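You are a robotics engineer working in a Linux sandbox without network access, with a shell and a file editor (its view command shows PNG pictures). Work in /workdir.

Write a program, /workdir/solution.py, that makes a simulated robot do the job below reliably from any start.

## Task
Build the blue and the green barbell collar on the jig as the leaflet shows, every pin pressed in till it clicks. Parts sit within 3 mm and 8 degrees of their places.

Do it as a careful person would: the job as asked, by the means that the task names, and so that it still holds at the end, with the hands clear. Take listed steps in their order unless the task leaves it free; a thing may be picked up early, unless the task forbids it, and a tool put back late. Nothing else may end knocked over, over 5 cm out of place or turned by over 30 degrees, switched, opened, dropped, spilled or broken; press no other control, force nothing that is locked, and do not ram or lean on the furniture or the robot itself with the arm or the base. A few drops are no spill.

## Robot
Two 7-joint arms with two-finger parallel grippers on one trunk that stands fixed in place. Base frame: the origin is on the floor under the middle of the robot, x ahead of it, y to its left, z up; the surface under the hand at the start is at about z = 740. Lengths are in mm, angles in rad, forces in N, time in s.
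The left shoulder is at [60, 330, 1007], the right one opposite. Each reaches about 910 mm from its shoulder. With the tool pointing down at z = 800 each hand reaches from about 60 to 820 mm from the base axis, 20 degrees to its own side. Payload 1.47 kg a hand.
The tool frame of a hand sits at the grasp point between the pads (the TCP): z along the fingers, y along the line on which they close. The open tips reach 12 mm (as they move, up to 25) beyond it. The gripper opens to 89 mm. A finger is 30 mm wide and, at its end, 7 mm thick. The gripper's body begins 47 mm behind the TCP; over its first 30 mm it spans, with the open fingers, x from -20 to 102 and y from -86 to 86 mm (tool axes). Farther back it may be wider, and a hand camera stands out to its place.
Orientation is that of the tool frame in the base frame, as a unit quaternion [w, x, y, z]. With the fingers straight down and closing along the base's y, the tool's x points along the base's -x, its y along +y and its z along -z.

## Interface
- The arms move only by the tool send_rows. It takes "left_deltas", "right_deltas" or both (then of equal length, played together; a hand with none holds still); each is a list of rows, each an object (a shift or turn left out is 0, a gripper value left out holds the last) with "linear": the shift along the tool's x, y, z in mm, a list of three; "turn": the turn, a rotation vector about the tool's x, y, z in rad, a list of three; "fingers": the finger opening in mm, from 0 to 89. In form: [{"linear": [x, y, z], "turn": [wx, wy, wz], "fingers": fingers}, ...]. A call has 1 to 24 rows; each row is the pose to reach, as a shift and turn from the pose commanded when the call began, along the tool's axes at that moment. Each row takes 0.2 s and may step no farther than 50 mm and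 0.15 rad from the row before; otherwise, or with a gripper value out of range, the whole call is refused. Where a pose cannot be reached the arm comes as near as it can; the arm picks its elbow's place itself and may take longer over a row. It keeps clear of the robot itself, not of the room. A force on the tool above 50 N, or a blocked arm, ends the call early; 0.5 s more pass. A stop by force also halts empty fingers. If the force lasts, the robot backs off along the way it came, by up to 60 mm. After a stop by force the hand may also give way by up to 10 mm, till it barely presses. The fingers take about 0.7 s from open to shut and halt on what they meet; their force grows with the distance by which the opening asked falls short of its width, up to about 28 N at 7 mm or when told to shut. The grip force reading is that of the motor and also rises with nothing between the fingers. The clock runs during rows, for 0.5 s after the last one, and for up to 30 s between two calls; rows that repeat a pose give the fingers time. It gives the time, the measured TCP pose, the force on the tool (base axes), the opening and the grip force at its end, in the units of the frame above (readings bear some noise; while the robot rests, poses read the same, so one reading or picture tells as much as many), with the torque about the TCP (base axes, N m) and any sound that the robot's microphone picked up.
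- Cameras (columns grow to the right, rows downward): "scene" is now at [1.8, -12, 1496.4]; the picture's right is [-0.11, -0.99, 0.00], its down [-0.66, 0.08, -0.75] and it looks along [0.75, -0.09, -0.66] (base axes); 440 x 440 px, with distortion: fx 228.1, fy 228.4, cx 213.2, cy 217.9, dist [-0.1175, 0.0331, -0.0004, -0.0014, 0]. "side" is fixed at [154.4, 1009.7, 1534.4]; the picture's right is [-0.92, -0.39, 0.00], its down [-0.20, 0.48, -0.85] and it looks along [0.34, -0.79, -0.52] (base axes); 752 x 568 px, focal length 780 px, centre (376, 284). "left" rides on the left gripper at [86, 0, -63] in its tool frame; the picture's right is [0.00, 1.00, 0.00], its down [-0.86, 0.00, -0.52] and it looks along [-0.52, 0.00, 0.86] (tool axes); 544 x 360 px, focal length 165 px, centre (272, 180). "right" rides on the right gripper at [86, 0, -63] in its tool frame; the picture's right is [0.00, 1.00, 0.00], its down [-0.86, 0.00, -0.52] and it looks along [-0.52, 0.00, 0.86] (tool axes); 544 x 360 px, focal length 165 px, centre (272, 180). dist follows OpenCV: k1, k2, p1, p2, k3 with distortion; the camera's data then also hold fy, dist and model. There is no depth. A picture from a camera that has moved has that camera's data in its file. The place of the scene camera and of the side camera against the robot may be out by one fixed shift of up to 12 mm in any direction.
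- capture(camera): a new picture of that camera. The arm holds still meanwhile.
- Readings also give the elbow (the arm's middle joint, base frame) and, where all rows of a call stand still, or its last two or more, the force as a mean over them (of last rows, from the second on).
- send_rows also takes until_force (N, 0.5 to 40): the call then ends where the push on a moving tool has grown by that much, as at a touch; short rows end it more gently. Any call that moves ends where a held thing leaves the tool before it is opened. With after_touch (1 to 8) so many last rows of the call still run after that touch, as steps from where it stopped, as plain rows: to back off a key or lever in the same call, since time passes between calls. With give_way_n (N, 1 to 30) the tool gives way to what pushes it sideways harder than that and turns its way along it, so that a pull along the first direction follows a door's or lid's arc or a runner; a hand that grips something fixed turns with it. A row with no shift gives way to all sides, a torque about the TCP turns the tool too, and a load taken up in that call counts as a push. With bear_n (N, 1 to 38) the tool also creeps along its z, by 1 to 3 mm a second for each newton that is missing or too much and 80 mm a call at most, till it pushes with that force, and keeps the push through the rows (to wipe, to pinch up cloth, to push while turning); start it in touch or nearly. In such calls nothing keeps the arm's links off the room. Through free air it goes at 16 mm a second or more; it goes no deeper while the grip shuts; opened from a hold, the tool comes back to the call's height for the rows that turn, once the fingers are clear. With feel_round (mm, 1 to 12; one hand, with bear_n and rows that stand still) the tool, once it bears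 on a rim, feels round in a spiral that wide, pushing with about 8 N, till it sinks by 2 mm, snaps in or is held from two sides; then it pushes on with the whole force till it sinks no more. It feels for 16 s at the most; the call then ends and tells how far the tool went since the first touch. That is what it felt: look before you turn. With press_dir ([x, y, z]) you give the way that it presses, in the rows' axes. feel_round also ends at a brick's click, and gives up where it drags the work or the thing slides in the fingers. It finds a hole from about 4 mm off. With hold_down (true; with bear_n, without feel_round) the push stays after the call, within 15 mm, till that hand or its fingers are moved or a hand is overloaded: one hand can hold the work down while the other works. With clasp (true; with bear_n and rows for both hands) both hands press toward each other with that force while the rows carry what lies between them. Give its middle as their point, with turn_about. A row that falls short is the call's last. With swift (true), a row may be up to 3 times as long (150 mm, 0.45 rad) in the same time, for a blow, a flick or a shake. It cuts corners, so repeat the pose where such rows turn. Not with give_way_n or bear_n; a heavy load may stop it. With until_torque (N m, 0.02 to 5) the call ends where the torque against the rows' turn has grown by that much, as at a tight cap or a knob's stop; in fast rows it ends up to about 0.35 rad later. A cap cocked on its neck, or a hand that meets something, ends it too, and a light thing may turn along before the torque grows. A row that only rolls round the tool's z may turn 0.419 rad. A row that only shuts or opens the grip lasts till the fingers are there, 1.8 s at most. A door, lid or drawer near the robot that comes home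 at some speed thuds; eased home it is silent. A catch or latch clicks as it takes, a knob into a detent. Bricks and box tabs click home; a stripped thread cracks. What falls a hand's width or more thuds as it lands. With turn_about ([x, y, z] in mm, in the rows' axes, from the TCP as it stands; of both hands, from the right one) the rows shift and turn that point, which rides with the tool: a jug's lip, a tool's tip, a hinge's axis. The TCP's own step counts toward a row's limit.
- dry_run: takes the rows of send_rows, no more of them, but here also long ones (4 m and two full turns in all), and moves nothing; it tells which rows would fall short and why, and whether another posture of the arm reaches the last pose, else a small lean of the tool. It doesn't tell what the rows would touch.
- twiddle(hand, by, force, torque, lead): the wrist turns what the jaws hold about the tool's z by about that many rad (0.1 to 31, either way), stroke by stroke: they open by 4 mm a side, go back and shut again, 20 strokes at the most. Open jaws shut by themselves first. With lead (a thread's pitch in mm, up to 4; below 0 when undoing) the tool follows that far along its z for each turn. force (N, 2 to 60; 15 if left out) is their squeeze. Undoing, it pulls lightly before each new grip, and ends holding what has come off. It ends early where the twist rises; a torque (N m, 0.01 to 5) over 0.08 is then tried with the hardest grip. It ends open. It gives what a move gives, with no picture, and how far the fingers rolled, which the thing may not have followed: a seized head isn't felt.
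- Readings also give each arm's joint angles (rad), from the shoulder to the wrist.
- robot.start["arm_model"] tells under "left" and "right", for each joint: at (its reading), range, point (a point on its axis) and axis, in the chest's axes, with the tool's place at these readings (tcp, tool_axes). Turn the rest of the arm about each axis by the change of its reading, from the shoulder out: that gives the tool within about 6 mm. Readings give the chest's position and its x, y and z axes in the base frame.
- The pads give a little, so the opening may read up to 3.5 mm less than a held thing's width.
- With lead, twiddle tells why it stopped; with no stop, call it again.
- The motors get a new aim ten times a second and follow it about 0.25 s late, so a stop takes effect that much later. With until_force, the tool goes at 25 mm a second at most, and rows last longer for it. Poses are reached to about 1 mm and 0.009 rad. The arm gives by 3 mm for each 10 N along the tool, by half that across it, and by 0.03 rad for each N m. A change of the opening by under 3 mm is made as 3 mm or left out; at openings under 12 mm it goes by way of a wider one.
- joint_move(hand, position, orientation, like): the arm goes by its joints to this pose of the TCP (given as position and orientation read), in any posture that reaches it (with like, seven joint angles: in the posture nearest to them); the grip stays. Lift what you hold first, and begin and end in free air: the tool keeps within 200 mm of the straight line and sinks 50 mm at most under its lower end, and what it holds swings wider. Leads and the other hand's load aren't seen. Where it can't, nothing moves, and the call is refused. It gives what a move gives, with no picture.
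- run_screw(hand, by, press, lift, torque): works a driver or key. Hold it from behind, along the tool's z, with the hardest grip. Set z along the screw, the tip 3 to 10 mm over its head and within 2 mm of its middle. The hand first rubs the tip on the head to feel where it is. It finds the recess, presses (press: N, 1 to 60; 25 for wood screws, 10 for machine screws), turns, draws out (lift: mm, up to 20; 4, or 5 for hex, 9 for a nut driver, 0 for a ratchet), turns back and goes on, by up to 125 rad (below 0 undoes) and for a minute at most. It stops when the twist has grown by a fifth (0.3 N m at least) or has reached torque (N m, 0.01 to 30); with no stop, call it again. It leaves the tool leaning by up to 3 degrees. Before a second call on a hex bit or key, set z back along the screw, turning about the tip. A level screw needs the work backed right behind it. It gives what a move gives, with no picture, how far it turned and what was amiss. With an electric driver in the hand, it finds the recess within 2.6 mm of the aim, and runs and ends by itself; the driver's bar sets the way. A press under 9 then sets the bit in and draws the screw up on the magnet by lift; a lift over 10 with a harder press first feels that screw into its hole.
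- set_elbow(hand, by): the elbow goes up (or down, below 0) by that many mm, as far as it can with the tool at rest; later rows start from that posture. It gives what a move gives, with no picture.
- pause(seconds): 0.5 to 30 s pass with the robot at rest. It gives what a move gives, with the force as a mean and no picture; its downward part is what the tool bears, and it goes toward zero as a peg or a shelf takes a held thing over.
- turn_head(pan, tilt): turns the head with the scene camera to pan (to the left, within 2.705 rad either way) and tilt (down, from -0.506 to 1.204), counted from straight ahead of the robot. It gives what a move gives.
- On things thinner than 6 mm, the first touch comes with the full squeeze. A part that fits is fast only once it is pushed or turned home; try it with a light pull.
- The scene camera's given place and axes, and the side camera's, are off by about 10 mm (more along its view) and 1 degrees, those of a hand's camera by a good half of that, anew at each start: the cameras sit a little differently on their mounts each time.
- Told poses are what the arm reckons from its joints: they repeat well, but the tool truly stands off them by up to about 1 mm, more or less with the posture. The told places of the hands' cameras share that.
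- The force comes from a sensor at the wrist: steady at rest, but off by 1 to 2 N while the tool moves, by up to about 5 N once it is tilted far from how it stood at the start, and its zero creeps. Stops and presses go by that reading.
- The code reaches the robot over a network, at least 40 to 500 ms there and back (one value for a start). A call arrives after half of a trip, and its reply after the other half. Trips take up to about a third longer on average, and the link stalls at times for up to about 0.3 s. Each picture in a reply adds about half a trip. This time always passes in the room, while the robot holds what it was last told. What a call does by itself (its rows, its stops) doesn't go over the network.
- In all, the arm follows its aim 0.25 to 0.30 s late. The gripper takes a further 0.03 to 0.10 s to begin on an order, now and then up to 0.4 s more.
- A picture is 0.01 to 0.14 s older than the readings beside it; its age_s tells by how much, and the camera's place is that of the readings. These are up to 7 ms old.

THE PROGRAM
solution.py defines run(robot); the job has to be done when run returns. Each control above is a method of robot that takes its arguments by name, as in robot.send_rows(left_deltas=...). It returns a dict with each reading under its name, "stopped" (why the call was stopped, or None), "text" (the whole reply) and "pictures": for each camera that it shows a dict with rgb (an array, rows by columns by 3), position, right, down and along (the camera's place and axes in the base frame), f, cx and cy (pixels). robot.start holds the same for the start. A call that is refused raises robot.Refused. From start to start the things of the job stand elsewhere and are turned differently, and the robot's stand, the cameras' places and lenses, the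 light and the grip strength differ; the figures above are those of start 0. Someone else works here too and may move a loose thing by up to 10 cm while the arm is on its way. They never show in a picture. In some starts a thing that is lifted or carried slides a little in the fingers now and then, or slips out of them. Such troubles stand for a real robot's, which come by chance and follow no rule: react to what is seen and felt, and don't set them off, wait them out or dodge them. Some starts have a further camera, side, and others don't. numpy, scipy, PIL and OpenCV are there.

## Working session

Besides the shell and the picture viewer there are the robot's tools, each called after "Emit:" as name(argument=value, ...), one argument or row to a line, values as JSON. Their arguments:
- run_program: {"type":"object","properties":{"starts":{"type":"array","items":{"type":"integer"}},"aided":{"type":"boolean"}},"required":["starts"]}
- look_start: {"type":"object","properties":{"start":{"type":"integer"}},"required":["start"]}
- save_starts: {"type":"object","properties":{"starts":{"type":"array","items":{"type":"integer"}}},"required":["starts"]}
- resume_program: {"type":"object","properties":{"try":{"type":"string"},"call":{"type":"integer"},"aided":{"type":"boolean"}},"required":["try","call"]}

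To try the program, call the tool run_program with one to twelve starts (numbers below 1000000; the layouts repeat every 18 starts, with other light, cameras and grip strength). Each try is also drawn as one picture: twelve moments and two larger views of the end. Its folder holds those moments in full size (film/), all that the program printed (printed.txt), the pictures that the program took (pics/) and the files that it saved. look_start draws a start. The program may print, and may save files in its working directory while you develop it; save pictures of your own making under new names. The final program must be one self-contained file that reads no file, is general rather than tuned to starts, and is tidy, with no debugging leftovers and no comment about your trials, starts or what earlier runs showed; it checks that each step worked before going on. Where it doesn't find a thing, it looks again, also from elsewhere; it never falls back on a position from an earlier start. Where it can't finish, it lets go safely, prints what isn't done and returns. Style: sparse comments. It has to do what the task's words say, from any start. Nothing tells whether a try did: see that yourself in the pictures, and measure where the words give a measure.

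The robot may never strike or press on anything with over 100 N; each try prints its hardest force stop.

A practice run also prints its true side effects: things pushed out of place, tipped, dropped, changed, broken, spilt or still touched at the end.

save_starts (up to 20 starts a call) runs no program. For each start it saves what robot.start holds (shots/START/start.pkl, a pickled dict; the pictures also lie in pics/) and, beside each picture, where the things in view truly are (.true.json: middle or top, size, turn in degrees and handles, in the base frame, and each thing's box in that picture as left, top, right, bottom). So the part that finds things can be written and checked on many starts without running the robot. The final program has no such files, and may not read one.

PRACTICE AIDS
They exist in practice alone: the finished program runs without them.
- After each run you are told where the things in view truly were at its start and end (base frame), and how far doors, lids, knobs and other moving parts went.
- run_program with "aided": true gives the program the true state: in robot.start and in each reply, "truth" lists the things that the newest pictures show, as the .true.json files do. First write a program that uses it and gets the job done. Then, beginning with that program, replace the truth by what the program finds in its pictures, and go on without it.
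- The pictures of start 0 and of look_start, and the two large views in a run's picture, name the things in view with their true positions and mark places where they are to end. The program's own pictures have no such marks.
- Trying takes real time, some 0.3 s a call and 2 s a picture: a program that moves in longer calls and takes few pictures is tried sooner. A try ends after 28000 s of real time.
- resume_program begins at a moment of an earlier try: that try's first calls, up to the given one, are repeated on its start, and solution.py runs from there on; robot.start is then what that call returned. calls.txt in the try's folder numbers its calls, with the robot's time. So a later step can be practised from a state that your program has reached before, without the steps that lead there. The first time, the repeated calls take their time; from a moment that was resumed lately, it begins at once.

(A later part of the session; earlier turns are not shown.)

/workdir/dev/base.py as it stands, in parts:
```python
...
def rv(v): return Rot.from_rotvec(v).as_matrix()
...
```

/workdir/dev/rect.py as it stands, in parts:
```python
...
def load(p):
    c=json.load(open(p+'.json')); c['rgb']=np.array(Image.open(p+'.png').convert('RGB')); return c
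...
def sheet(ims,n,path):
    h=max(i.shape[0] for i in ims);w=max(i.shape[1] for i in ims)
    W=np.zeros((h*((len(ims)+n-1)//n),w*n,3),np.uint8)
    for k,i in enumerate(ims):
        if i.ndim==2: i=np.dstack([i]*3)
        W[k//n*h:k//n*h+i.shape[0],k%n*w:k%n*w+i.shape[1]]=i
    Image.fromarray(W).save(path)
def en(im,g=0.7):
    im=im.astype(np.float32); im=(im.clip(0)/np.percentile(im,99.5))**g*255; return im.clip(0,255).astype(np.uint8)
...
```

View /workdir/v/a.png

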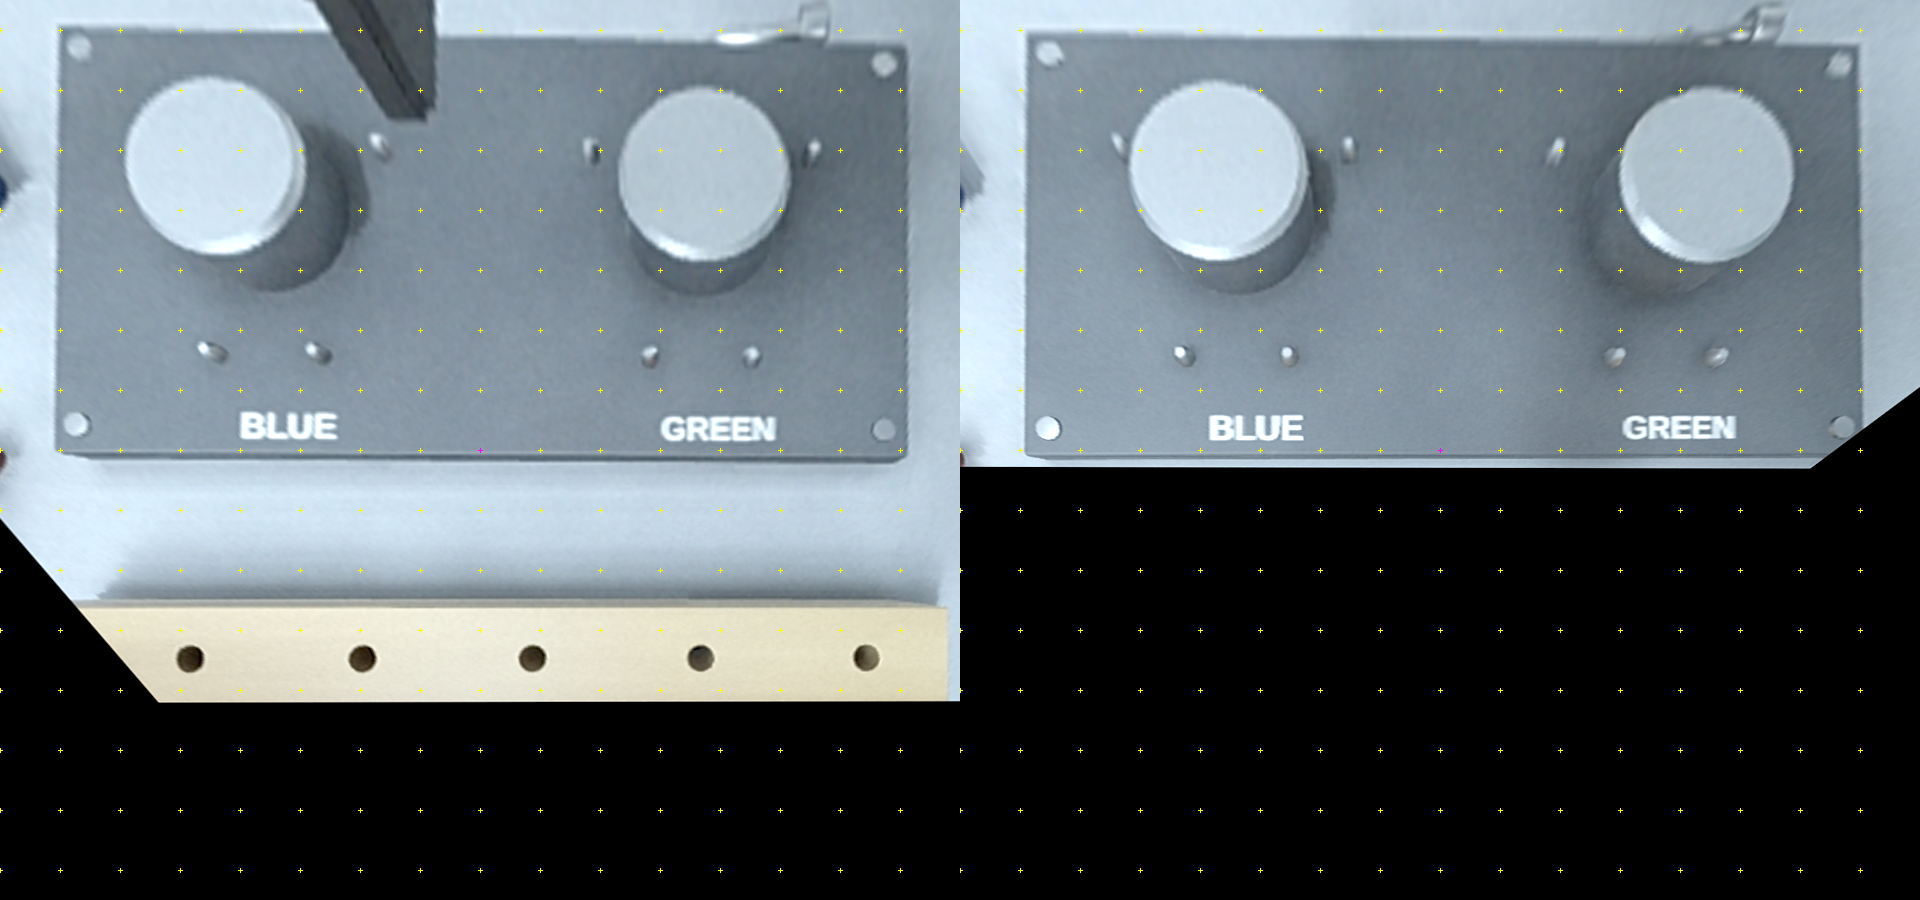

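View /workdir/v/b.png

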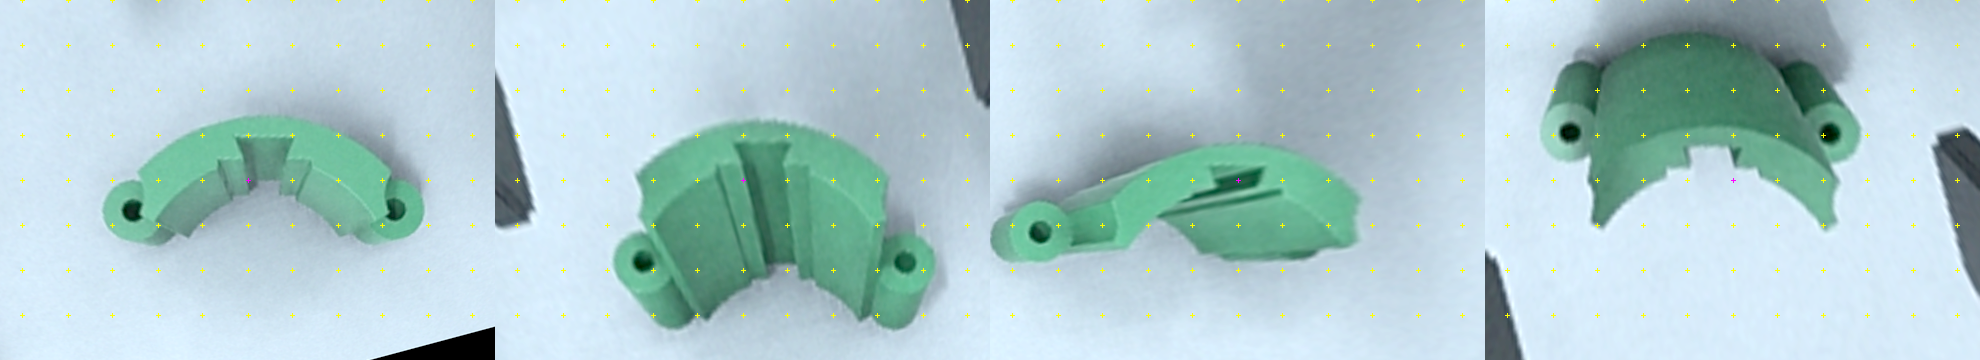

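```bash
cd /workdir; cat > dev/fitshape.py <<'E'
# offline: parametric shape + camera mount bundle adjustment
import sys,pickle; sys.path.insert(0,'/workdir/dev')
from rect import *
from base import qR,rv,Rot
from scipy import ndimage as ndi
def T4(R=np.eye(3),p=(0,0,0)):
    T=np.eye(4);T[:3,:3]=R;T[:3,3]=p;return T
def flat(x,y,z,a): return T4(rv([0,0,a]),(x,y,z))
def ap(T,P): return P@T[:3,:3].T+T[:3,3]
inv=np.linalg.inv
def arc(c,r,a0,a1,n):
    a=np.radians(np.linspace(a0,a1,n)); return np.array(c)+r*np.c_[np.cos(a),np.sin(a)]
def disc(c,r,n=24): return arc(c,r,0,360,n+1)[:-1]
def box(x0,x1,y0,y1): return np.array([[x0,y0],[x1,y0],[x1,y1],[x0,y1]],float)
def rot2(P,a):
    a=np.radians(a); return np.array(P,float)@np.array([[np.cos(a),np.sin(a)],[-np.sin(a),np.cos(a)]])
def ccw(P):
    return P if np.sum(P[:,0]*np.roll(P[:,1],-1)-P[:,1]*np.roll(P[:,0],-1))>0 else P[::-1]
class Shape:
    def __init__(s,fn,par,step=2.0,res=0.25):
        s.fn=fn; pr=s.prisms(par); s.res=res
        allp=np.vstack([p[0] for p in pr]); s.lo=allp.min(0)-3; sz=((allp.max(0)+3-s.lo)/res).astype(int)
        s.zs=np.unique([z for p in pr for z in p[1:3]]); s.m=np.zeros((len(s.zs)+1,sz[1],sz[0]),np.uint8)
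        for P,z0,z1 in pr:
            for k in range(1,len(s.zs)):
                if z0<(s.zs[k-1]+s.zs[k])/2<z1: cv2.fillPoly(s.m[k],[np.round((P-s.lo)/res*16).astype(np.int32)],1,shift=4)
        idx=[]
        for i,(P,z0,z1) in enumerate(pr):
            L=np.linalg.norm(np.roll(P,-1,0)-P,axis=1); cs=np.r_[0,np.cumsum(L)]
            n=max(10,int(cs[-1]/step)); t=(np.arange(n)+.5)/n*cs[-1]; j=np.searchsorted(cs,t)-1
            for lev in ((1,) if z0==z1 else (0,1)):
                for jj,f in zip(j,(t-cs[j])/L[j]): idx.append((i,jj,f,lev))
        s.idx=np.array(idx); P,Tn=s.pts(pr,s.idx); N=np.c_[Tn[:,1],-Tn[:,0],0*Tn[:,0]]
        up=np.c_[0*P[:,:2],2*s.idx[:,3]-1]; mark=np.array([pr[int(i)][1]==pr[int(i)][2] for i in s.idx[:,0]])
        keep=mark|(~s.inside(P+.6*N-.6*up)&~s.inside(P-.6*N+.6*up))
        s.idx=s.idx[keep]; s.off=(np.where(mark[:,None],0,.45*N)+.3*up)[keep]; s.pr=pr
    def prisms(s,par): return [(ccw(np.array(P,float)),a,b) for P,a,b in s.fn(par)]
    def inside(s,X):
        u=np.round((X[...,:2]-s.lo)/s.res).astype(int); k=np.searchsorted(s.zs,X[...,2])
        return s.m[k,u[...,1].clip(0,s.m.shape[1]-1),u[...,0].clip(0,s.m.shape[2]-1)]>0
    def pts(s,pr,idx):
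        P=np.zeros((len(idx),3));Tn=P.copy()
        for i in np.unique(idx[:,0]).astype(int):
            m=idx[:,0]==i; O,z0,z1=pr[i]; j=idx[m,1].astype(int); f=idx[m,2]; a=O[j]; b=O[(j+1)%len(O)]
            P[m,:2]=a+(b-a)*np.maximum(f,0)[:,None]; P[m,2]=z0+(z1-z0)*idx[m,3]
            d=(b-a)/np.linalg.norm(b-a,axis=1)[:,None]
            Tn[m]=np.where(f[:,None]<0,[0,0,1],np.c_[d,0*f])
        return P,Tn
    def view_idx(s,cam):
        idx=[];off=[]
        for i,(O,z0,z1) in enumerate(s.pr):
            if z1-z0<3: continue
            d=np.roll(O,-1,0)-O; n=np.c_[d[:,1],-d[:,0]]/np.linalg.norm(d,axis=1)[:,None]
            fc=np.sum(n*(cam[:2]-O),1)>0; dp=np.roll(d,1,0)
            for j in np.nonzero((fc!=np.roll(fc,1))&(dp[:,0]*d[:,1]-dp[:,1]*d[:,0]>0))[0]:
                m=n[j]+n[j-1]; m/=np.linalg.norm(m)
                k=max(2,int((z1-z0)/2.5))
                for l in (np.arange(k)+.5)/k: idx.append((i,j,-1,l)); off.append([*(.6*m),0])
        if not idx: return s.idx,s.off
        return np.vstack([s.idx,idx]),np.vstack([s.off,off])
STEPS=np.r_[0:10:.7,10:120:1.5]
def hidden(X,cam,solids):
    d=cam-X; d/=np.linalg.norm(d,axis=1)[:,None]; Q=X[:,None]+d[:,None]*STEPS[:,None]; h=np.zeros(len(X),bool)
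    for sh,T in solids: h|=sh.inside(ap(inv(T),Q)).any(1)
    return h
def tipz(g): return 12.2-42.04+np.sqrt(55**2-(35.465-(89-g)/2)**2)
NOM=T4(np.array([[0,1,0],[-0.8562,0,-0.5166],[-0.5166,0,0.8562]]).T,(86.3,0,-62.6))
u_,_,v_=np.linalg.svd(NOM[:3,:3]);NOM[:3,:3]=u_@v_
class View:
    def __init__(s,h,r,src='cam'):
        c=r['pictures'][h]; s.h=h; s.rgb=c['rgb']; s.img=cv2.GaussianBlur(c['rgb'].astype(np.float32),(0,0),.6); s.f=c['f']; s.c=np.array([c['cx']-.5,c['cy']-.5])
        u,_,v=np.linalg.svd(np.array([c['right'],c['down'],c['along']]).T)
        s.told=T4(u@v,c['position']); s.gap=r.get(h+'_finger_gap',89); s.tcp=r.get(h+'_position')
        if src=='tool': s.told[:3,3]=np.array(s.tcp)+s.told[:3,:3]@NOM[:3,:3].T@NOM[:3,3]
    def proj(s,Q): return s.c+s.f*Q[:,:2]/np.maximum(Q[:,2:],1)
def gripmask(v,mount):
    m=np.zeros(v.rgb.shape[:2],np.uint8); g=v.gap/2; t=tipz(v.gap); Ti=inv(NOM@mount)
    for sg in (-1,1):
        for pts in ([(x,sg*y,z) for x in (-19,19) for y,z in ((g-2,t+2),(g+9,t+2),(g+17,t-17),(g+24,t-42),(g-2,t-48))],[(x,sg*y,z) for x in (-21,21) for y,z in ((g+24,t-38),(g,t-45),(g+60,t-70),(60,-60),(5,-60))]):
            cv2.fillConvexPoly(m,cv2.convexHull(v.proj(ap(Ti,np.array(pts,float))).astype(np.int32)),1)
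    m[325:]=1
    return m
def measure(v,uv,n,rng,mincon=2.0):
    t=np.arange(-rng-1,rng+1.01,.5); tt=np.c_[-n[:,1],n[:,0]]
    pr=0
    for k in (-.7,.7):
        g=(uv[:,None]+n[:,None]*t[:,None]+tt[:,None]*k).astype(np.float32)
        pr=pr+cv2.remap(v.img,g[...,0],g[...,1],cv2.INTER_CUBIC)/2
    G=np.linalg.norm(pr[:,2:]-pr[:,:-2],axis=2); t=t[1:-1]
    pk=(G[:,1:-1]>=G[:,2:])&(G[:,1:-1]>G[:,:-2]); sc=np.where(pk,G[:,1:-1]**.6*np.exp(-.5*(t[1:-1]/(rng*.7))**2),0)
    j=sc.argmax(1)+1; i=np.arange(len(j)); a,b,c=G[i,j-1],G[i,j],G[i,j+1]
    d=t[j]+.25*(a-c)/np.minimum(a-2*b+c,-1e-6)
    return d,np.where((sc.max(1)>0)&(b>mincon),np.minimum(b/12,1),0)
def mountT(p,h): return T4(rv(np.array([p[h+k] for k in ('rx','ry','rz')])/100),[p[h+k] for k in ('x','y','z')])
def adjust(par,free,objs,views,ranges,verbose=True,prior=0.05,pervw=0):
    # objs: list of (shape fn, pose fn(par,view), view filter, max distance)
    for i,v in enumerate(views):
        if not hasattr(v,'d'): v.d=np.zeros(3)
    def camT(p,v):
        T=v.told@mountT(p,v.h); T[:3,3]+=v.d; return T
    for rng in ranges:
        shapes=[Shape(o[0],par,step=o[3] if len(o)>3 else 2) for o in objs]; rows=[]
        pert=[]
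        for k in free:
            q=dict(par);q[k]+=.01;pert.append((q,[sh.prisms(q) for sh in shapes]))
        nv=len(views)*3 if pervw else 0
        for vi,v in enumerate(views):
            C=camT(par,v); gm=gripmask(v,mountT(par,v.h)); v.draw=[]
            sol=[(sh,o[1](par,v,C)) for sh,o in zip(shapes,objs)]
            for oi,(sh,T) in enumerate(sol):
                if not objs[oi][2](v): continue
                idx,off=sh.view_idx(ap(inv(T),C[:3,3])); P,Tn=sh.pts(sh.pr,idx); M=inv(C)@T; Q=ap(M,P); uv=v.proj(Q)
                ok=(Q[:,2]>15)&(np.linalg.norm(Q,axis=1)<230)&(uv>4+rng).all(1)&(uv<[540-rng,356-rng]).all(1)
                if not getattr(objs[oi][0],'finger',0): ok[ok]=gm[uv[ok,1].astype(int),uv[ok,0].astype(int)]==0
                if ok.sum()<5: continue
                ok[ok]=~hidden(ap(T,(P+off)[ok]),C[:3,3],sol if not getattr(objs[oi][0],'finger',0) else [(sh,T)])
                if ok.sum()<5: continue
                idx,P,Tn,uv=idx[ok],P[ok],Tn[ok],uv[ok]; t=v.proj(ap(M,P+.1*Tn))-uv; t/=np.linalg.norm(t,axis=1)[:,None]+1e-9; n=np.c_[t[:,1],-t[:,0]]
                d,w=measure(v,uv,n,rng); J=np.zeros((len(d),len(free)+nv))
                for k,(q,prs) in enumerate(pert):
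                    Cq=camT(q,v); Mq=inv(Cq)@objs[oi][1](q,v,Cq)
                    J[:,k]=np.sum((v.proj(ap(Mq,sh.pts(prs[oi],idx)[0]))-uv)*n,1)/.01
                if pervw:
                    for k in range(3):
                        Cq=C.copy();Cq[k,3]+=.01
                        J[:,len(free)+3*vi+k]=np.sum((v.proj(ap(inv(Cq)@objs[oi][1](par,v,Cq),P))-uv)*n,1)/.01
                rows.append((J,d,w)); v.draw.append((uv,n,d,w))
        J=np.vstack([r[0] for r in rows]);d=np.concatenate([r[1] for r in rows]);w=np.concatenate([r[2] for r in rows]); x=np.zeros(J.shape[1])
        pw=np.r_[np.full(len(free),prior),np.full(nv,pervw)]; x0=np.r_[np.zeros(len(free)),np.concatenate([v.d for v in views]) if pervw else []]
        for it in range(8):
            ww=w/(1+((d-J@x)/(max(.3,rng*.15)*(3 if it<2 else 1)))**2); H=(J*ww[:,None]).T@J+np.diag(pw); x=np.linalg.solve(H,(J*ww[:,None]).T@d-pw*x0)
        for k,dx in zip(free,x): par[k]+=dx
        if pervw:
            for vi,v in enumerate(views): v.d=v.d+x[len(free)+3*vi:][:3]
        if verbose: print(f'rng {rng} n {len(d)} med {np.median(abs(d-J@x)[w>0]):.3f} step {abs(x).max():.2f}')
    return par
def show(v,k=3,crop=None):
    im=cv2.resize(en(v.rgb),None,fx=k,fy=k,interpolation=cv2.INTER_CUBIC); al=[]
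    for uv,n,d,w in v.draw:
        for p,nn,dd,ww in zip(uv,n,d,w):
            a=(p+.5)*k-.5; al.append(a)
            cv2.circle(im,tuple(np.round(a*8).astype(int)),8,(255,255,0) if ww>0 and abs(dd)<.7 else (255,0,0),-1,cv2.LINE_AA,3)
    if crop and al:
        c=np.mean(al,0).astype(int); x=int(np.clip(c[0]-crop//2,0,im.shape[1]-crop)); y=int(np.clip(c[1]-crop//2,0,im.shape[0]-crop)); im=im[y:y+crop,x:x+crop]
    return im
E
cat > dev/f1.py <<'E'
from fitshape import *
src=sys.argv[1] if len(sys.argv)>1 else 'cam'
S=pickle.load(open('/workdir/runs/005_start0/shots.pkl','rb'))
V=[View(h,r,src) for t,h,r in S if t=='cal']
if src=='cam':
  S4=pickle.load(open('/workdir/runs/004_start0/shots.pkl','rb'))
  V+=[View(h,r) for t,h,r in S4[3:11]]
def jig(p):
    pr=[(box(-p['jw'],p['jw'],p['j0'],p['j1']),-p['jh'],0)]
    for s in (-1,1):
        pr+=[(disc((s*p['bx'],0),p['br'],48),0,p['bh']),(disc((s*p['bx'],0),p['br2'],48),p['bh2'],p['bh2'])]
        for y in (p['s0'],p['s1']): pr.append((disc((s*p['sx'],y),p['sr']),p['sh'],p['sh']))
    return pr
def rack(p):
    pr=[(box(-p['rw'],p['rw'],p['r0'],p['r1']),0,p['rh0']),(box(-p['rw'],p['rw'],p['r1'],p['r2']),0,p['rh1'])]
    for k in range(6):
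        pr.append((disc(((k-2.5)*46,p['hy']),p['hr']),p['rh1'],p['rh1']))
        pr.append((box(-p['pw'],p['pw'],p['p0'],p['p1'])+[(k-2.5)*46,0],p['rh0'],p['ph']))
        pr.append((np.array([[-p['d1'],p['p1']],[p['d1'],p['p1']],[p['d2'],p['p2']],[-p['d2'],p['p2']]])+[(k-2.5)*46,0],p['rh0'],p['ph']))
    return pr
par=dict(jw=140,j0=-77,j1=60,jh=8,bx=70,br=25,bh=16,br2=23,bh2=18,s0=-70,s1=53,sx=133,sr=4,sh=.5,jx=677,jy=-3,jz=748,ja=-np.pi/2,
 rw=135,r0=-14,r1=40,r2=66,rh0=10,rh1=26,hy=53,hr=3.5,pw=10,p0=-4,p1=-1,p2=4,d1=4,d2=6,ph=40,rx=487,ry=-3,ra=-np.pi/2,tz=740)
for k in ('x','y','z','rx','ry','rz'): par['right'+k]=0
objs=[(jig,lambda p,v,C:flat(p['jx'],p['jy'],p['jz'],p['ja']),lambda v:1,3),(rack,lambda p,v,C:flat(p['rx'],p['ry'],p['tz'],p['ra']),lambda v:1,3)]
cam=['right'+k for k in ('x','y','z','rx','ry','rz')]
adjust(par,cam+['jx','jy'],objs[:1],V,[12,8,6],prior=1)
adjust(par,cam+['jx','jy','jw','j0','j1','jz','r0','r1','r2','rh0','rh1','rw','ry','hy','bh2'],objs,V,[8,6,4,4],prior=1)
free=[k for k in par if k not in('tz','rx','ph')]
adjust(par,free,objs,V,[4,3,2,2,1.5])
print({k:round(float(v),2) for k,v in par.items()})
adjust(par,free,objs,V,[2,1.5],pervw=3)
print({k:round(float(v),2) for k,v in par.items()})
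print(np.round([v.d for v in V],2).T)
pickle.dump(par,open('/workdir/dev/par1.pkl','wb'))
sheet([show(V[i],2) for i in (1,6,8,4)],2,'/workdir/v/a.png')
E
cd dev; time python3 f1.py
```

```text
rng 12 n 5457 med 1.245 step 7.15
rng 8 n 5666 med 1.099 step 0.69
rng 6 n 5709 med 1.017 step 0.41
rng 8 n 10854 med 0.849 step 4.20
rng 6 n 10596 med 0.653 step 1.88
rng 4 n 10621 med 0.532 step 2.64
rng 4 n 10618 med 0.409 step 1.56
rng 4 n 10616 med 0.268 step 2.59
rng 3 n 10820 med 0.244 step 0.90
rng 2 n 10890 med 0.221 step 0.33
rng 2 n 10900 med 0.216 step 0.05
rng 1.5 n 10913 med 0.212 step 0.06
{'jw': 139.9, 'j0': -77.87, 'j1': 61.69, 'jh': 8.53, 'bx': 70.09, 'br': 25.07, 'bh': 18.63, 'br2': 23.13, 'bh2': 20.93, 's0': -69.13, 's1': 52.97, 'sx': 131.1, 'sr': 3.56, 'sh': 1.79, 'jx': 675.42, 'jy': -2.61, 'jz': 748.42, 'ja': -1.57, 'rw': 137.94, 'r0': -13.71, 'r1': 34.29, 'r2': 62.12, 'rh0': 15.23, 'rh1': 34.14, 'hy': 48.19, 'hr': 3.59, 'pw': 9.77, 'p0': -3.67, 'p1': -0.5, 'p2': 4.6, 'd1': 2.44, 'd2': 6.03, 'ph': 40.0, 'rx': 487.0, 'ry': -2.45, 'ra': -1.57, 'tz': 740.0, 'rightx': 5.73, 'righty': -1.1, 'rightz': -0.65, 'rightrx': -0.24, 'rightry': -1.4, 'rightrz': -0.93}
rng 2 n 10907 med 0.154 step 0.87
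rng 1.5 n 10918 med 0.142 step 0.22
{'jw': 139.78, 'j0': -77.87, 'j1': 61.51, 'jh': 8.42, 'bx': 70.06, 'br': 25.09, 'bh': 18.53, 'br2': 23.12, 'bh2': 20.75, 's0': -69.09, 's1': 52.84, 'sx': 131.02, 'sr': 3.56, 'sh': 1.73, 'jx': 675.43, 'jy': -2.7, 'jz': 749.11, 'ja': -1.57, 'rw': 137.88, 'r0': -13.66, 'r1': 34.39, 'r2': 62.16, 'rh0': 15.86, 'rh1': 34.83, 'hy': 48.28, 'hr': 3.6, 'pw': 9.82, 'p0': -3.59, 'p1': -0.58, 'p2': 4.54, 'd1': 2.62, 'd2': 6.05, 'ph': 40.0, 'rx': 487.0, 'ry': -2.49, 'ra': -1.57, 'tz': 740.0, 'rightx': 5.72, 'righty': -0.82, 'rightz': -1.12, 'rightrx': -0.27, 'rightry': -1.41, 'rightrz': -0.89}
[[-0.06  0.06  0.    0.1   0.06 -0.04 -0.07  0.53  0.15 -0.33  0.19 -0.51
  -0.13 -0.04 -0.02  0.03  0.22 -0.16]
 [-0.17  0.15 -0.04  0.17 -0.22  0.02 -0.13  0.02 -0.01 -0.05  0.06  1.09
  -0.07 -0.21 -0.17 -0.14 -0.18 -0.13]
 [ 0.09  0.22 -0.05  0.17 -0.08  0.09 -0.08  0.24 -0.01  0.05 -0.26  0.21
  -0.02 -0.17 -0.14  0.18  0.04 -0.08]]
real	0m10.334s
user	0m11.475s
sys	0m0.205s
```

View /workdir/v/a.png

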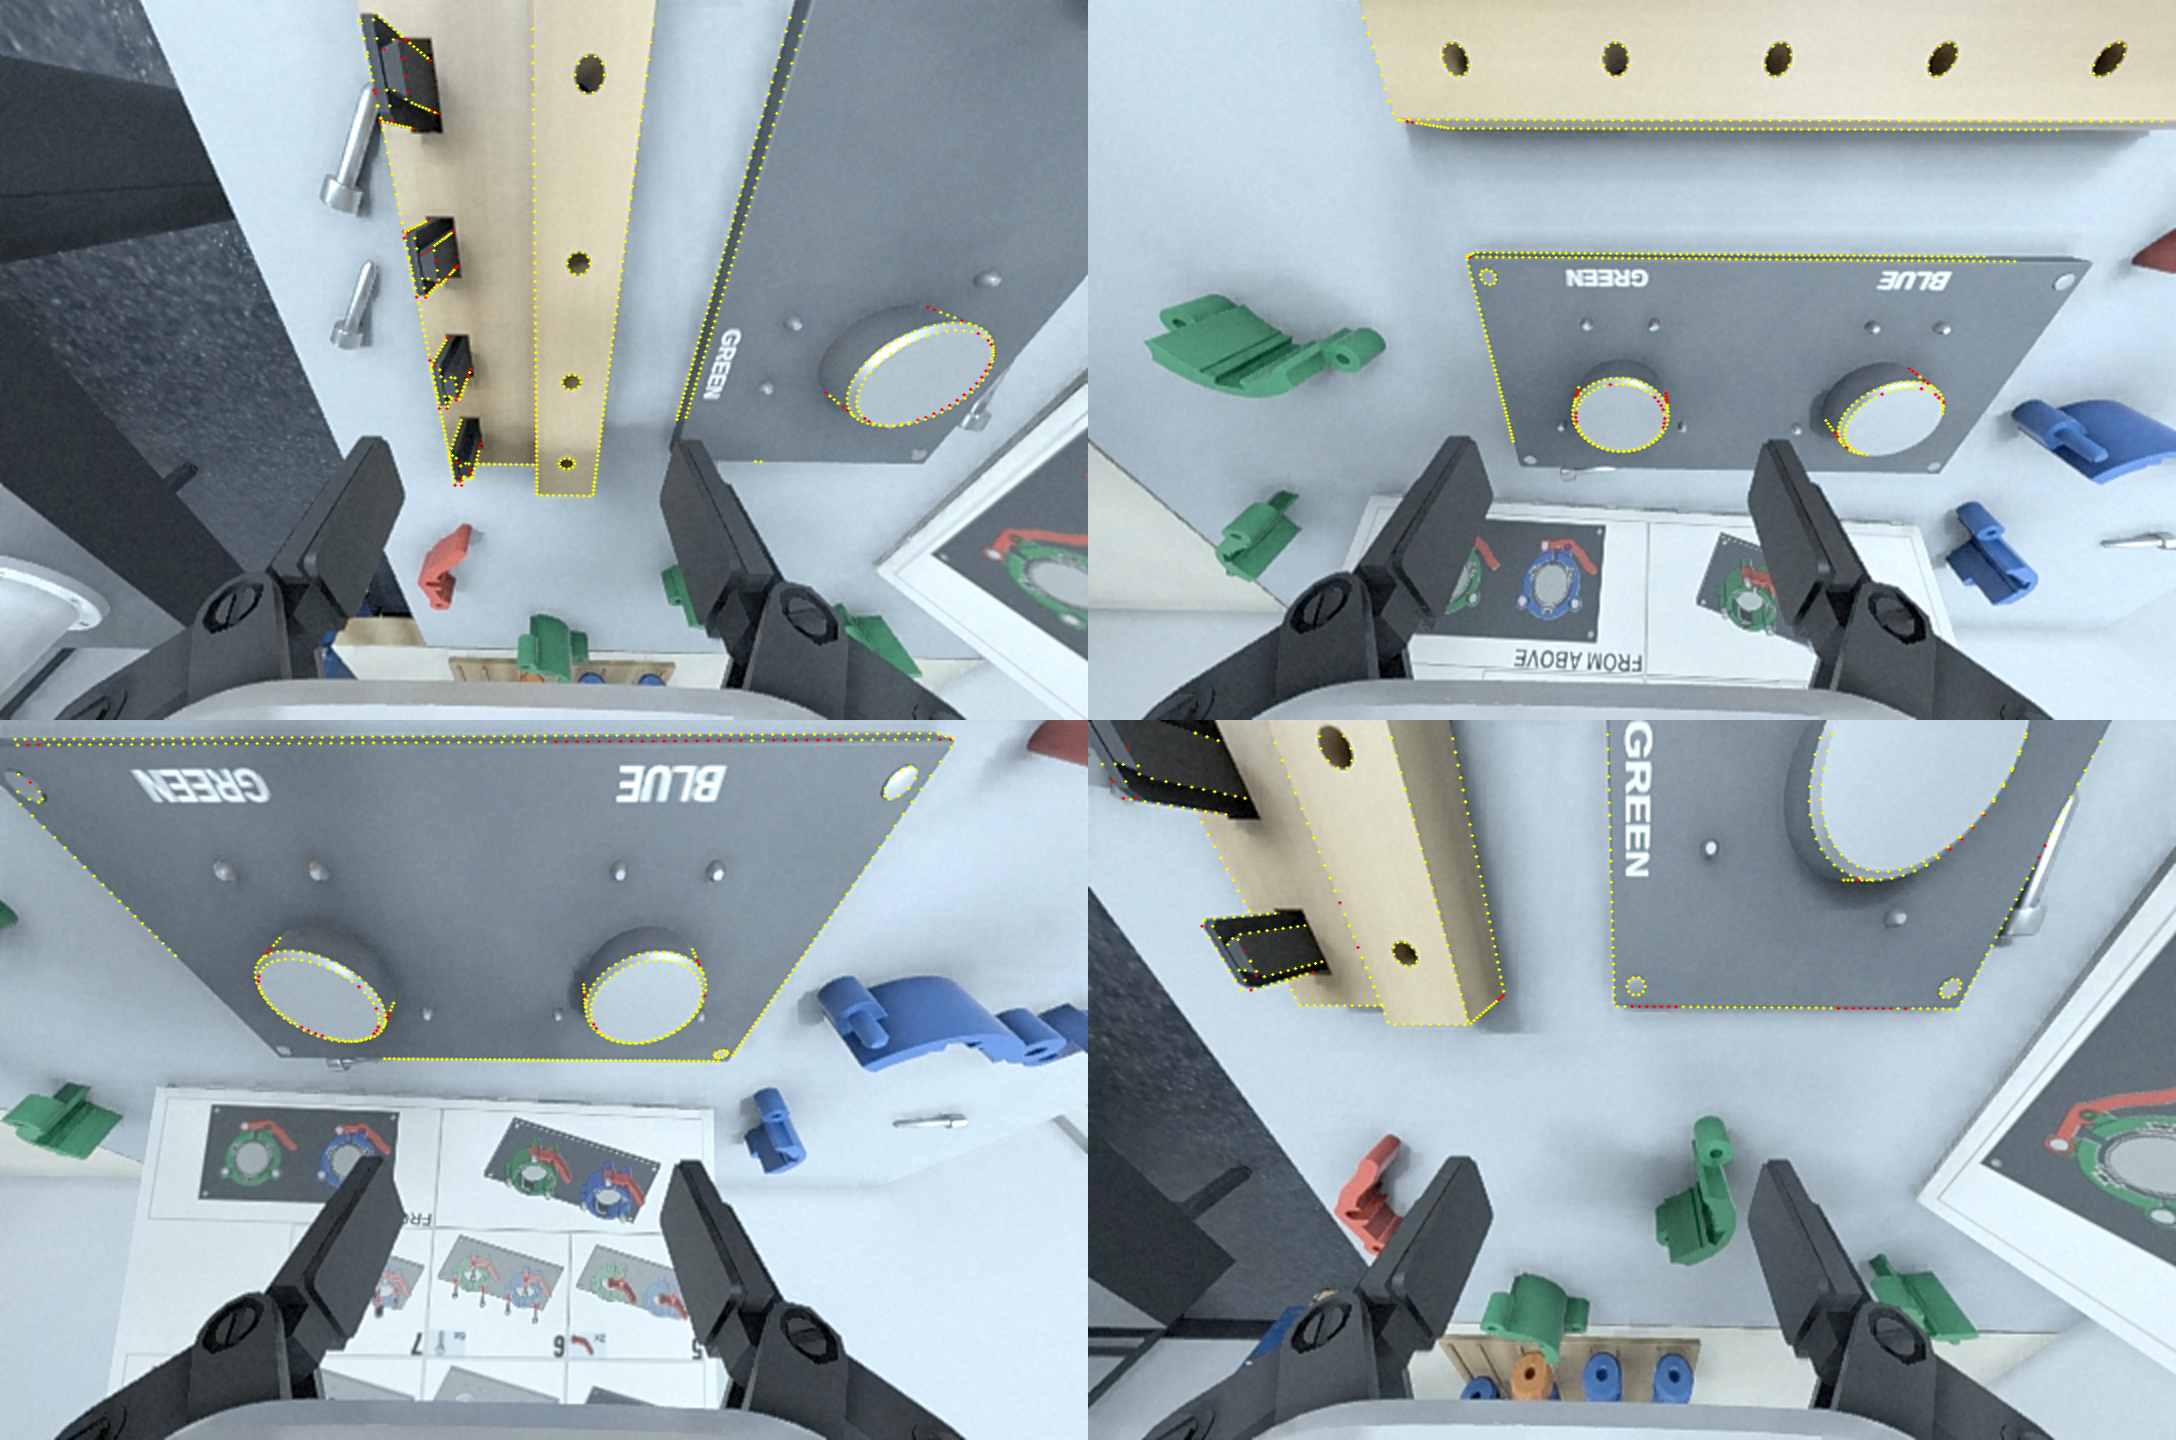

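```bash
cd /workdir; cat > dev/f2.py <<'E'
from fitshape import *
exec(open('f1.py').read().split("par=dict")[0].split("src=sys")[1].split('\n',1)[1].replace("src","'cam'"))
par=pickle.load(open('par1.pkl','rb'))
for v in V: v.tag='cal'
VF=[View(h,r) for t,h,r in S if t.startswith('fing')]
for v in VF: v.tag='fing'
def finger(p):
    return [(box(p['pi'],p['pt'],-p['pl'],-p['pz']),-p['px'],p['px']),
      ([(p['pt'],-p['fz']),(p['ft'],-p['fz']),(p['ft2'],-p['sz']),(p['st'],-p['sz2']),(p['st2'],-38),(p['pt'],-38)],-p['fx'],p['fx']),
      (disc((p['ky'],-p['kz']),p['kr']),p['kx'],p['kx'])]
finger.finger=1
par.update(pi=0,pt=2,pl=42,pz=1,px=15,fz=0,ft=7,ft2=7.5,sz=18,sz2=18.5,st=13,st2=14,fx=16,ky=17,kz=44,kr=4,kx=19,dz=0)
def fpose(sg):
    def f(p,v,C):
        tool=C@inv(NOM@mountT(p,v.h))
        return tool@T4(np.array([[0,0,1],[sg,0,0],[0,1,0]]),(0,sg*v.gap/2,tipz(v.gap)))
    return f
objs=[(jig,lambda p,v,C:flat(p['jx'],p['jy'],p['jz'],p['ja']),lambda v:v.tag=='cal',3),(rack,lambda p,v,C:flat(p['rx'],p['ry'],p['tz'],p['ra']),lambda v:v.tag=='cal',3)]
fo=[(finger,fpose(sg),lambda v:v.tag=='fing',1) for sg in (-1,1)]
adjust(par,['fx'],fo,VF,[1],prior=1e6)
def sh2(v):
    return show(v,5)[180*5:330*5,150*5:400*5]
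sheet([sh2(VF[i]) for i in (0,2)],1,'/workdir/v/a.png')
E
cd dev; time python3 f2.py
```

```text
rng 1 n 3638 med 0.464 step 0.00
real	0m1.319s
user	0m1.361s
sys	0m0.172s
```

View /workdir/v/a.png

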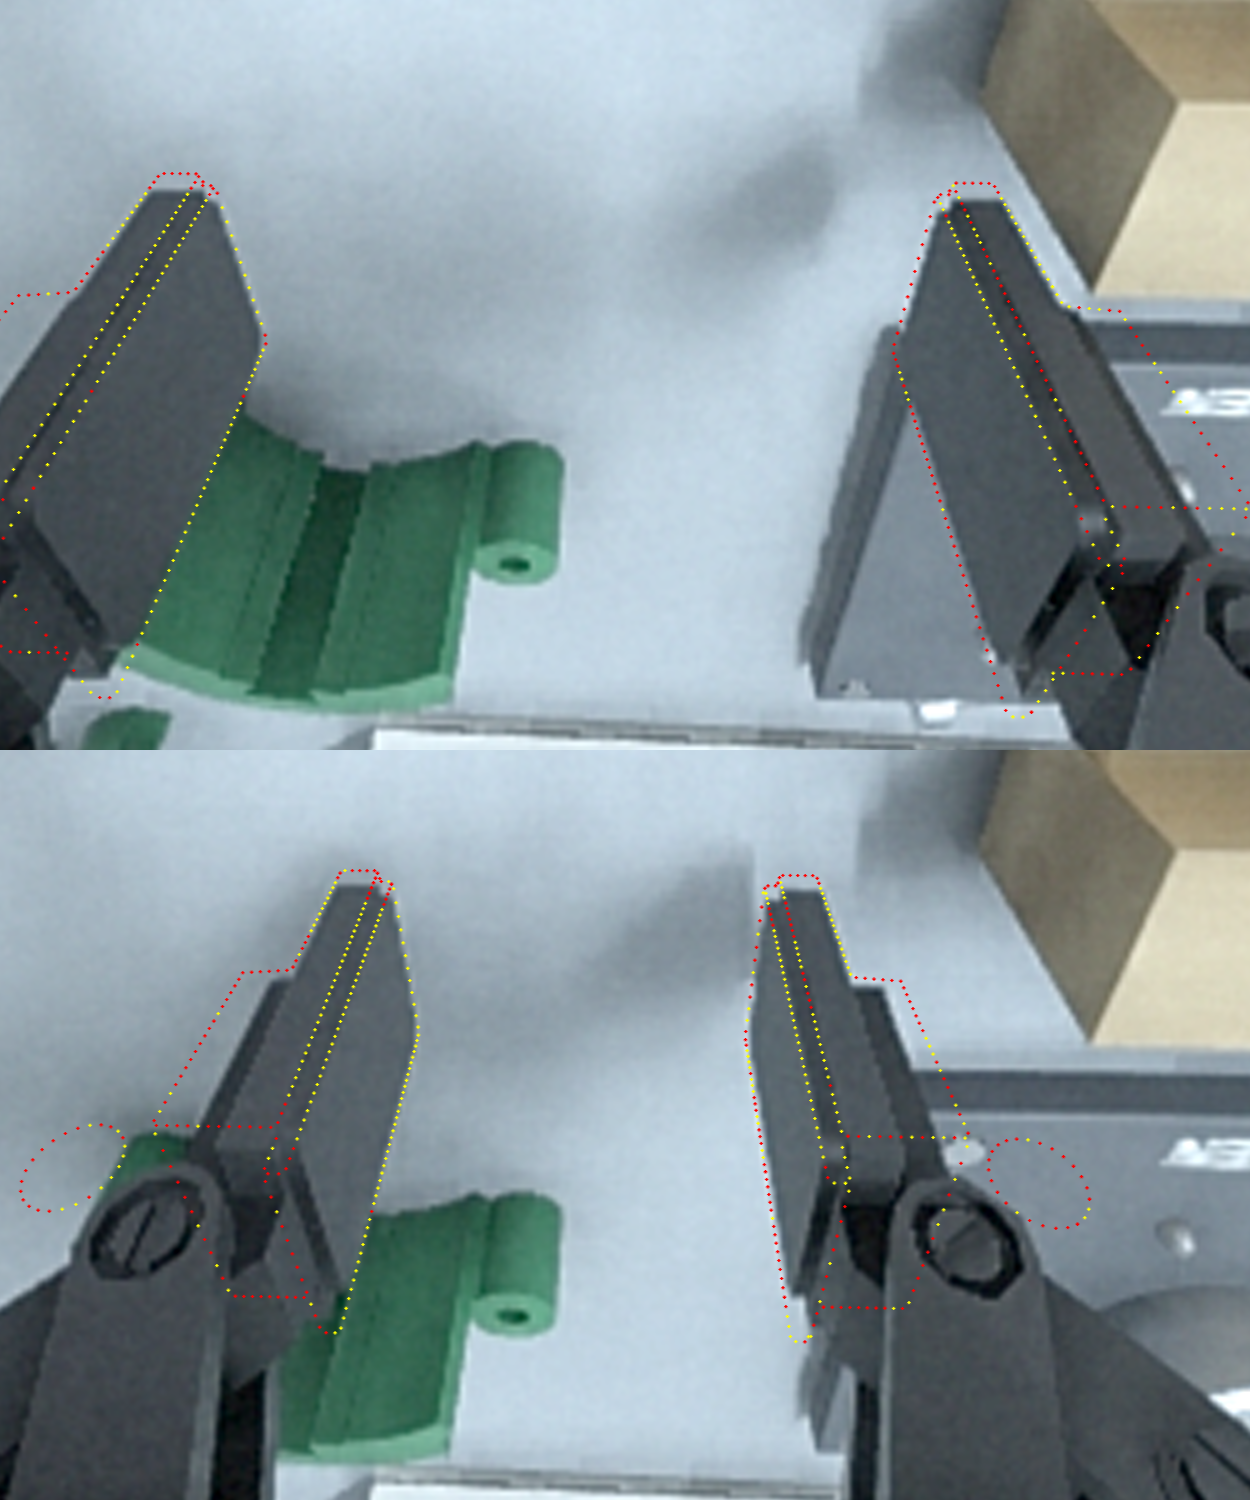

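```bash
cd /workdir; cat > dev/f3.py <<'E'
from fitshape import *
S=pickle.load(open('/workdir/runs/005_start0/shots.pkl','rb')); S4=pickle.load(open('/workdir/runs/004_start0/shots.pkl','rb'))
par=pickle.load(open('par1.pkl','rb'))
V=[]
for t,h,r in S+S4:
    if t.split('_')[0] in ('hinge','catch','lever','lock'): v=View(h,r); v.tag=t.split('_')[0]; V.append(v)
for k in ('x','y','z','rx','ry','rz'): par['left'+k]=0
def slot(p):
    r=p['ri']; h=[(p['sw'],np.sqrt(r*r-p['sw']**2)),(p['sw'],p['sy']),(p['nw'],p['sy']),(p['dw'],p['dy'])]
    return np.array(h+[(-x,y) for x,y in h[::-1]])
def wall(p,a0,a1,mid,cut0=False,cut1=False):
    s=np.degrees(np.arcsin(p['sw']/p['ri']))
    def end(a,sg,cut):
        if not cut: return np.vstack([arc((0,0),p['ri'],a,a,1),arc((0,0),p['ro'],a,a,1)]),a
        ak=90+round((a-90)/120+.5)*120-60; K=arc((0,0),p['kR'],ak,ak,1)[0]
        da=np.degrees(np.arccos((p['ro']**2+p['kR']**2-p['cut']**2)/(2*p['ro']*p['kR']))); ao=ak+sg*da
        u=arc((0,0),1,a,a,1)[0]; b=u@K; rr=b-np.sqrt(b*b-K@K+p['cut']**2)
        A=u*rr-K;B=arc((0,0),p['ro'],ao,ao,1)[0]-K; t0=np.degrees(np.arctan2(A[1],A[0])); t1=np.degrees(np.arctan2(B[1],B[0])); t1=t0+(t1-t0+180)%360-180
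        return np.vstack([u*p['ri'],arc(K,p['cut'],t0,t1,6)]),ao
    e0,o0=end(a0,1,cut0); e1,o1=end(a1,-1,cut1)
    return np.vstack([e0,arc((0,0),p['ro'],o0,o1,40)[1:-1],e1[::-1],arc((0,0),p['ri'],a1,mid+s,14)[1:-1],rot2(slot(p)[::-1],mid-90),arc((0,0),p['ri'],mid-s,a0,14)[1:-1]])
def hinge(p):
    pr=[(wall(p,30+p['ga'],150-p['ga'],90),0,p['hk']),(wall(p,30+p['ga'],150-p['ga'],90,1,1),p['hk'],p['H'])]
    for a in (30,150):
        K=arc((0,0),p['kR'],a,a,1)[0]; pr+=[(disc(K,p['kr']),0,p['hk']),(disc(K,p['hr2']),p['hk'],p['hk'])]
    return pr
def side(p,post):
    K=arc((0,0),p['kR'],150,150,1)[0]; L=np.array([-p['lx'],p['ly']])
    lug=np.vstack([arc(L,p['lr'],p['la']-90,p['la']+90,13),L+rot2([(-p['ll'],p['lr2']),(-p['ll'],-p['lr2'])],p['la'])])
    pr=[(wall(p,150+p['ga'],270-p['gb'],210,1),0,p['hu']),(wall(p,150+p['ga'],270-p['gb'],210),p['hu'],p['H']),(disc(K,p['kr']),p['hu'],p['H']),(disc(K,p['hr1']),p['H'],p['H']),(lug,0,p['hl'])]
    if post: return pr+[(disc(L,p['postr']),p['hl'],p['posth']),(disc(L,p['postr2']),p['posth2'],p['posth2'])]
    return [(P*[-1,1],a,b) for P,a,b in pr+[(disc(L,p['hr3']),p['hl'],p['hl'])]]
def catch(p): return side(p,1)
def lever(p): return side(p,0)
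def capsule(a,b,r):
    a=np.array(a);b=np.array(b);t=np.degrees(np.arctan2(*(b-a)[::-1])); return np.vstack([arc(b,r,t-90,t+90,9),arc(a,r,t+90,t+270,9)])
def lock(p):
    E=np.array([p['lx'],p['ly']]); N=np.array([p['nx'],p['ny']]); 
    pts=[(p[f'c{i}x'],p[f'c{i}y']) for i in range(5)]
    t=np.degrees(np.arccos(p['uw']/p['nr']))
    notch=N+rot2(np.vstack([arc((0,0),p['nr'],180-t,360+t,30),arc((0,p['uy']),p['uw'],0,-180,12)]),p['na'])
    return [(disc(E,p['er']),0,p['LH']),(disc(E,p['hr4']),p['LH'],p['LH']),(notch,0,p['LH']),(capsule(E+[0,p['e0']],(p['a0x'],p['a0y']),p['w0']),0,p['LH'])]+[(capsule(a,b,p['w1']),0,p['LH']) for a,b in zip(pts[:3],pts[1:4])]
par.update(ri=28.5,ro=38.5,sw=10.3,sy=28.6,nw=4.3,dw=6.5,dy=34,kR=42,cut=9,ga=1,gb=3,hk=20,hu=20,H=40,kr=8.5,hr1=3.3,hr2=3,hr3=3,hr4=3.3,lx=17,ly=-47,lr=8,lr2=8,la=250,ll=14,hl=20,postr=3.5,posth=38,postr2=2.5,posth2=40,
  er=9,LH=20,nx=-17,ny=-47,nr=10,uw=4,uy=0,na=0,e0=-1,a0x=-7,a0y=-51.5,w0=4.5,w1=4.5,c0x=-25.5,c0y=-50,c1x=-38,c1y=-42.5,c2x=-49,c2y=-29,c3x=-59,c3y=-20,c4x=0,c4y=0,tzl=740,tzr=740.7)
tr={'hinge':((642,-250),-105,(0,25.5)),'catch':((693,207),-18,(-23.7,-12.7)),'lever':((698,326),49,(23.7,-12.7)),'lock':((558,187),180,(-18,-36))}
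for n,(c,a,o) in tr.items():
    x,y=np.array(c)-rot2(o,a); par.update({n+'_x':x,n+'_y':y,n+'_a':np.radians(a)*30})
def ob(n): return (globals()[n],lambda p,v,C:flat(p[n+'_x'],p[n+'_y'],p['tzr' if n=='hinge' else 'tzl'],p[n+'_a']/30),lambda v:v.tag==n,1.2)
objs=[ob(n) for n in tr]
poses=[n+k for n in tr for k in('_x','_y','_a')]; cam=['left'+k for k in ('x','y','z','rx','ry','rz')]
adjust(par,cam+poses,objs,V,[16,14,10,8,6,4,3],prior=.5)
shape='ri ro sw sy nw dw dy kR cut ga gb hk hu H kr hr1 hr2 hr3 hr4 lx ly lr lr2 la hl postr posth postr2 posth2 er LH nx ny nr uw na e0 a0y w0 w1 c0y c1x c1y c2x c2y c3x c3y tzl tzr'.split()
adjust(par,cam+poses+shape,objs,V,[4,3,3,2,2],prior=1)
adjust(par,cam+poses+shape,objs,V,[2,1.5,1.5],prior=1,pervw=5)
print({k:round(float(par[k]),2) for k in cam+poses+shape})
pickle.dump(par,open('/workdir/dev/par3.pkl','wb'))
sheet([show(V[i],4,540) for i in (0,1,5,9,12,14,19,21,24,26,31,36)],4,'/workdir/v/a.png')
E
cd dev; time python3 f3.py
```

```text
rng 16 n 13653 med 3.494 step 2.29
rng 14 n 13639 med 2.365 step 4.64
rng 10 n 13599 med 1.217 step 2.77
rng 8 n 13453 med 1.028 step 0.64
rng 6 n 13435 med 0.945 step 0.24
rng 4 n 13443 med 0.863 step 0.09
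rng 3 n 13457 med 0.806 step 0.08
rng 4 n 13436 med 0.503 step 2.50
rng 3 n 13108 med 0.461 step 1.01
rng 3 n 13064 med 0.453 step 0.70
rng 2 n 13158 med 0.424 step 0.42
rng 2 n 13203 med 0.423 step 0.36
rng 2 n 13187 med 0.222 step 0.76
rng 1.5 n 13144 med 0.200 step 0.56
rng 1.5 n 13163 med 0.197 step 0.43
{'leftx': 1.06, 'lefty': 3.67, 'leftz': 7.72, 'leftrx': -0.86, 'leftry': 0.52, 'leftrz': 1.59, 'hinge_x': 616.9, 'hinge_y': -243.28, 'hinge_a': -54.75, 'catch_x': 719.67, 'catch_y': 212.36, 'catch_a': -9.47, 'lever_x': 674.06, 'lever_y': 317.69, 'lever_a': 25.86, 'lock_x': 543.28, 'lock_y': 151.5, 'lock_a': 95.75, 'ri': 29.03, 'ro': 38.83, 'sw': 10.5, 'sy': 29.05, 'nw': 4.8, 'dw': 6.63, 'dy': 33.97, 'kR': 41.91, 'cut': 9.28, 'ga': 1.2, 'gb': 5.07, 'hk': 19.46, 'hu': 20.37, 'H': 39.44, 'kr': 8.41, 'hr1': 3.13, 'hr2': 3.09, 'hr3': 3.15, 'hr4': 3.03, 'lx': 16.63, 'ly': -45.99, 'lr': 8.37, 'lr2': 8.91, 'la': 250.51, 'hl': 19.3, 'postr': 4.05, 'posth': 35.91, 'postr2': 2.63, 'posth2': 37.73, 'er': 8.53, 'LH': 19.53, 'nx': -17.01, 'ny': -45.49, 'nr': 9.57, 'uw': 4.24, 'na': -3.22, 'e0': 0.05, 'a0y': -49.19, 'w0': 4.58, 'w1': 2.34, 'c0y': -53.04, 'c1x': -40.31, 'c1y': -41.97, 'c2x': -51.61, 'c2y': -27.88, 'c3x': -61.62, 'c3y': -19.52, 'tzl': 739.36, 'tzr': 740.27}
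real	0m17.849s
user	0m20.038s
sys	0m0.328s
```

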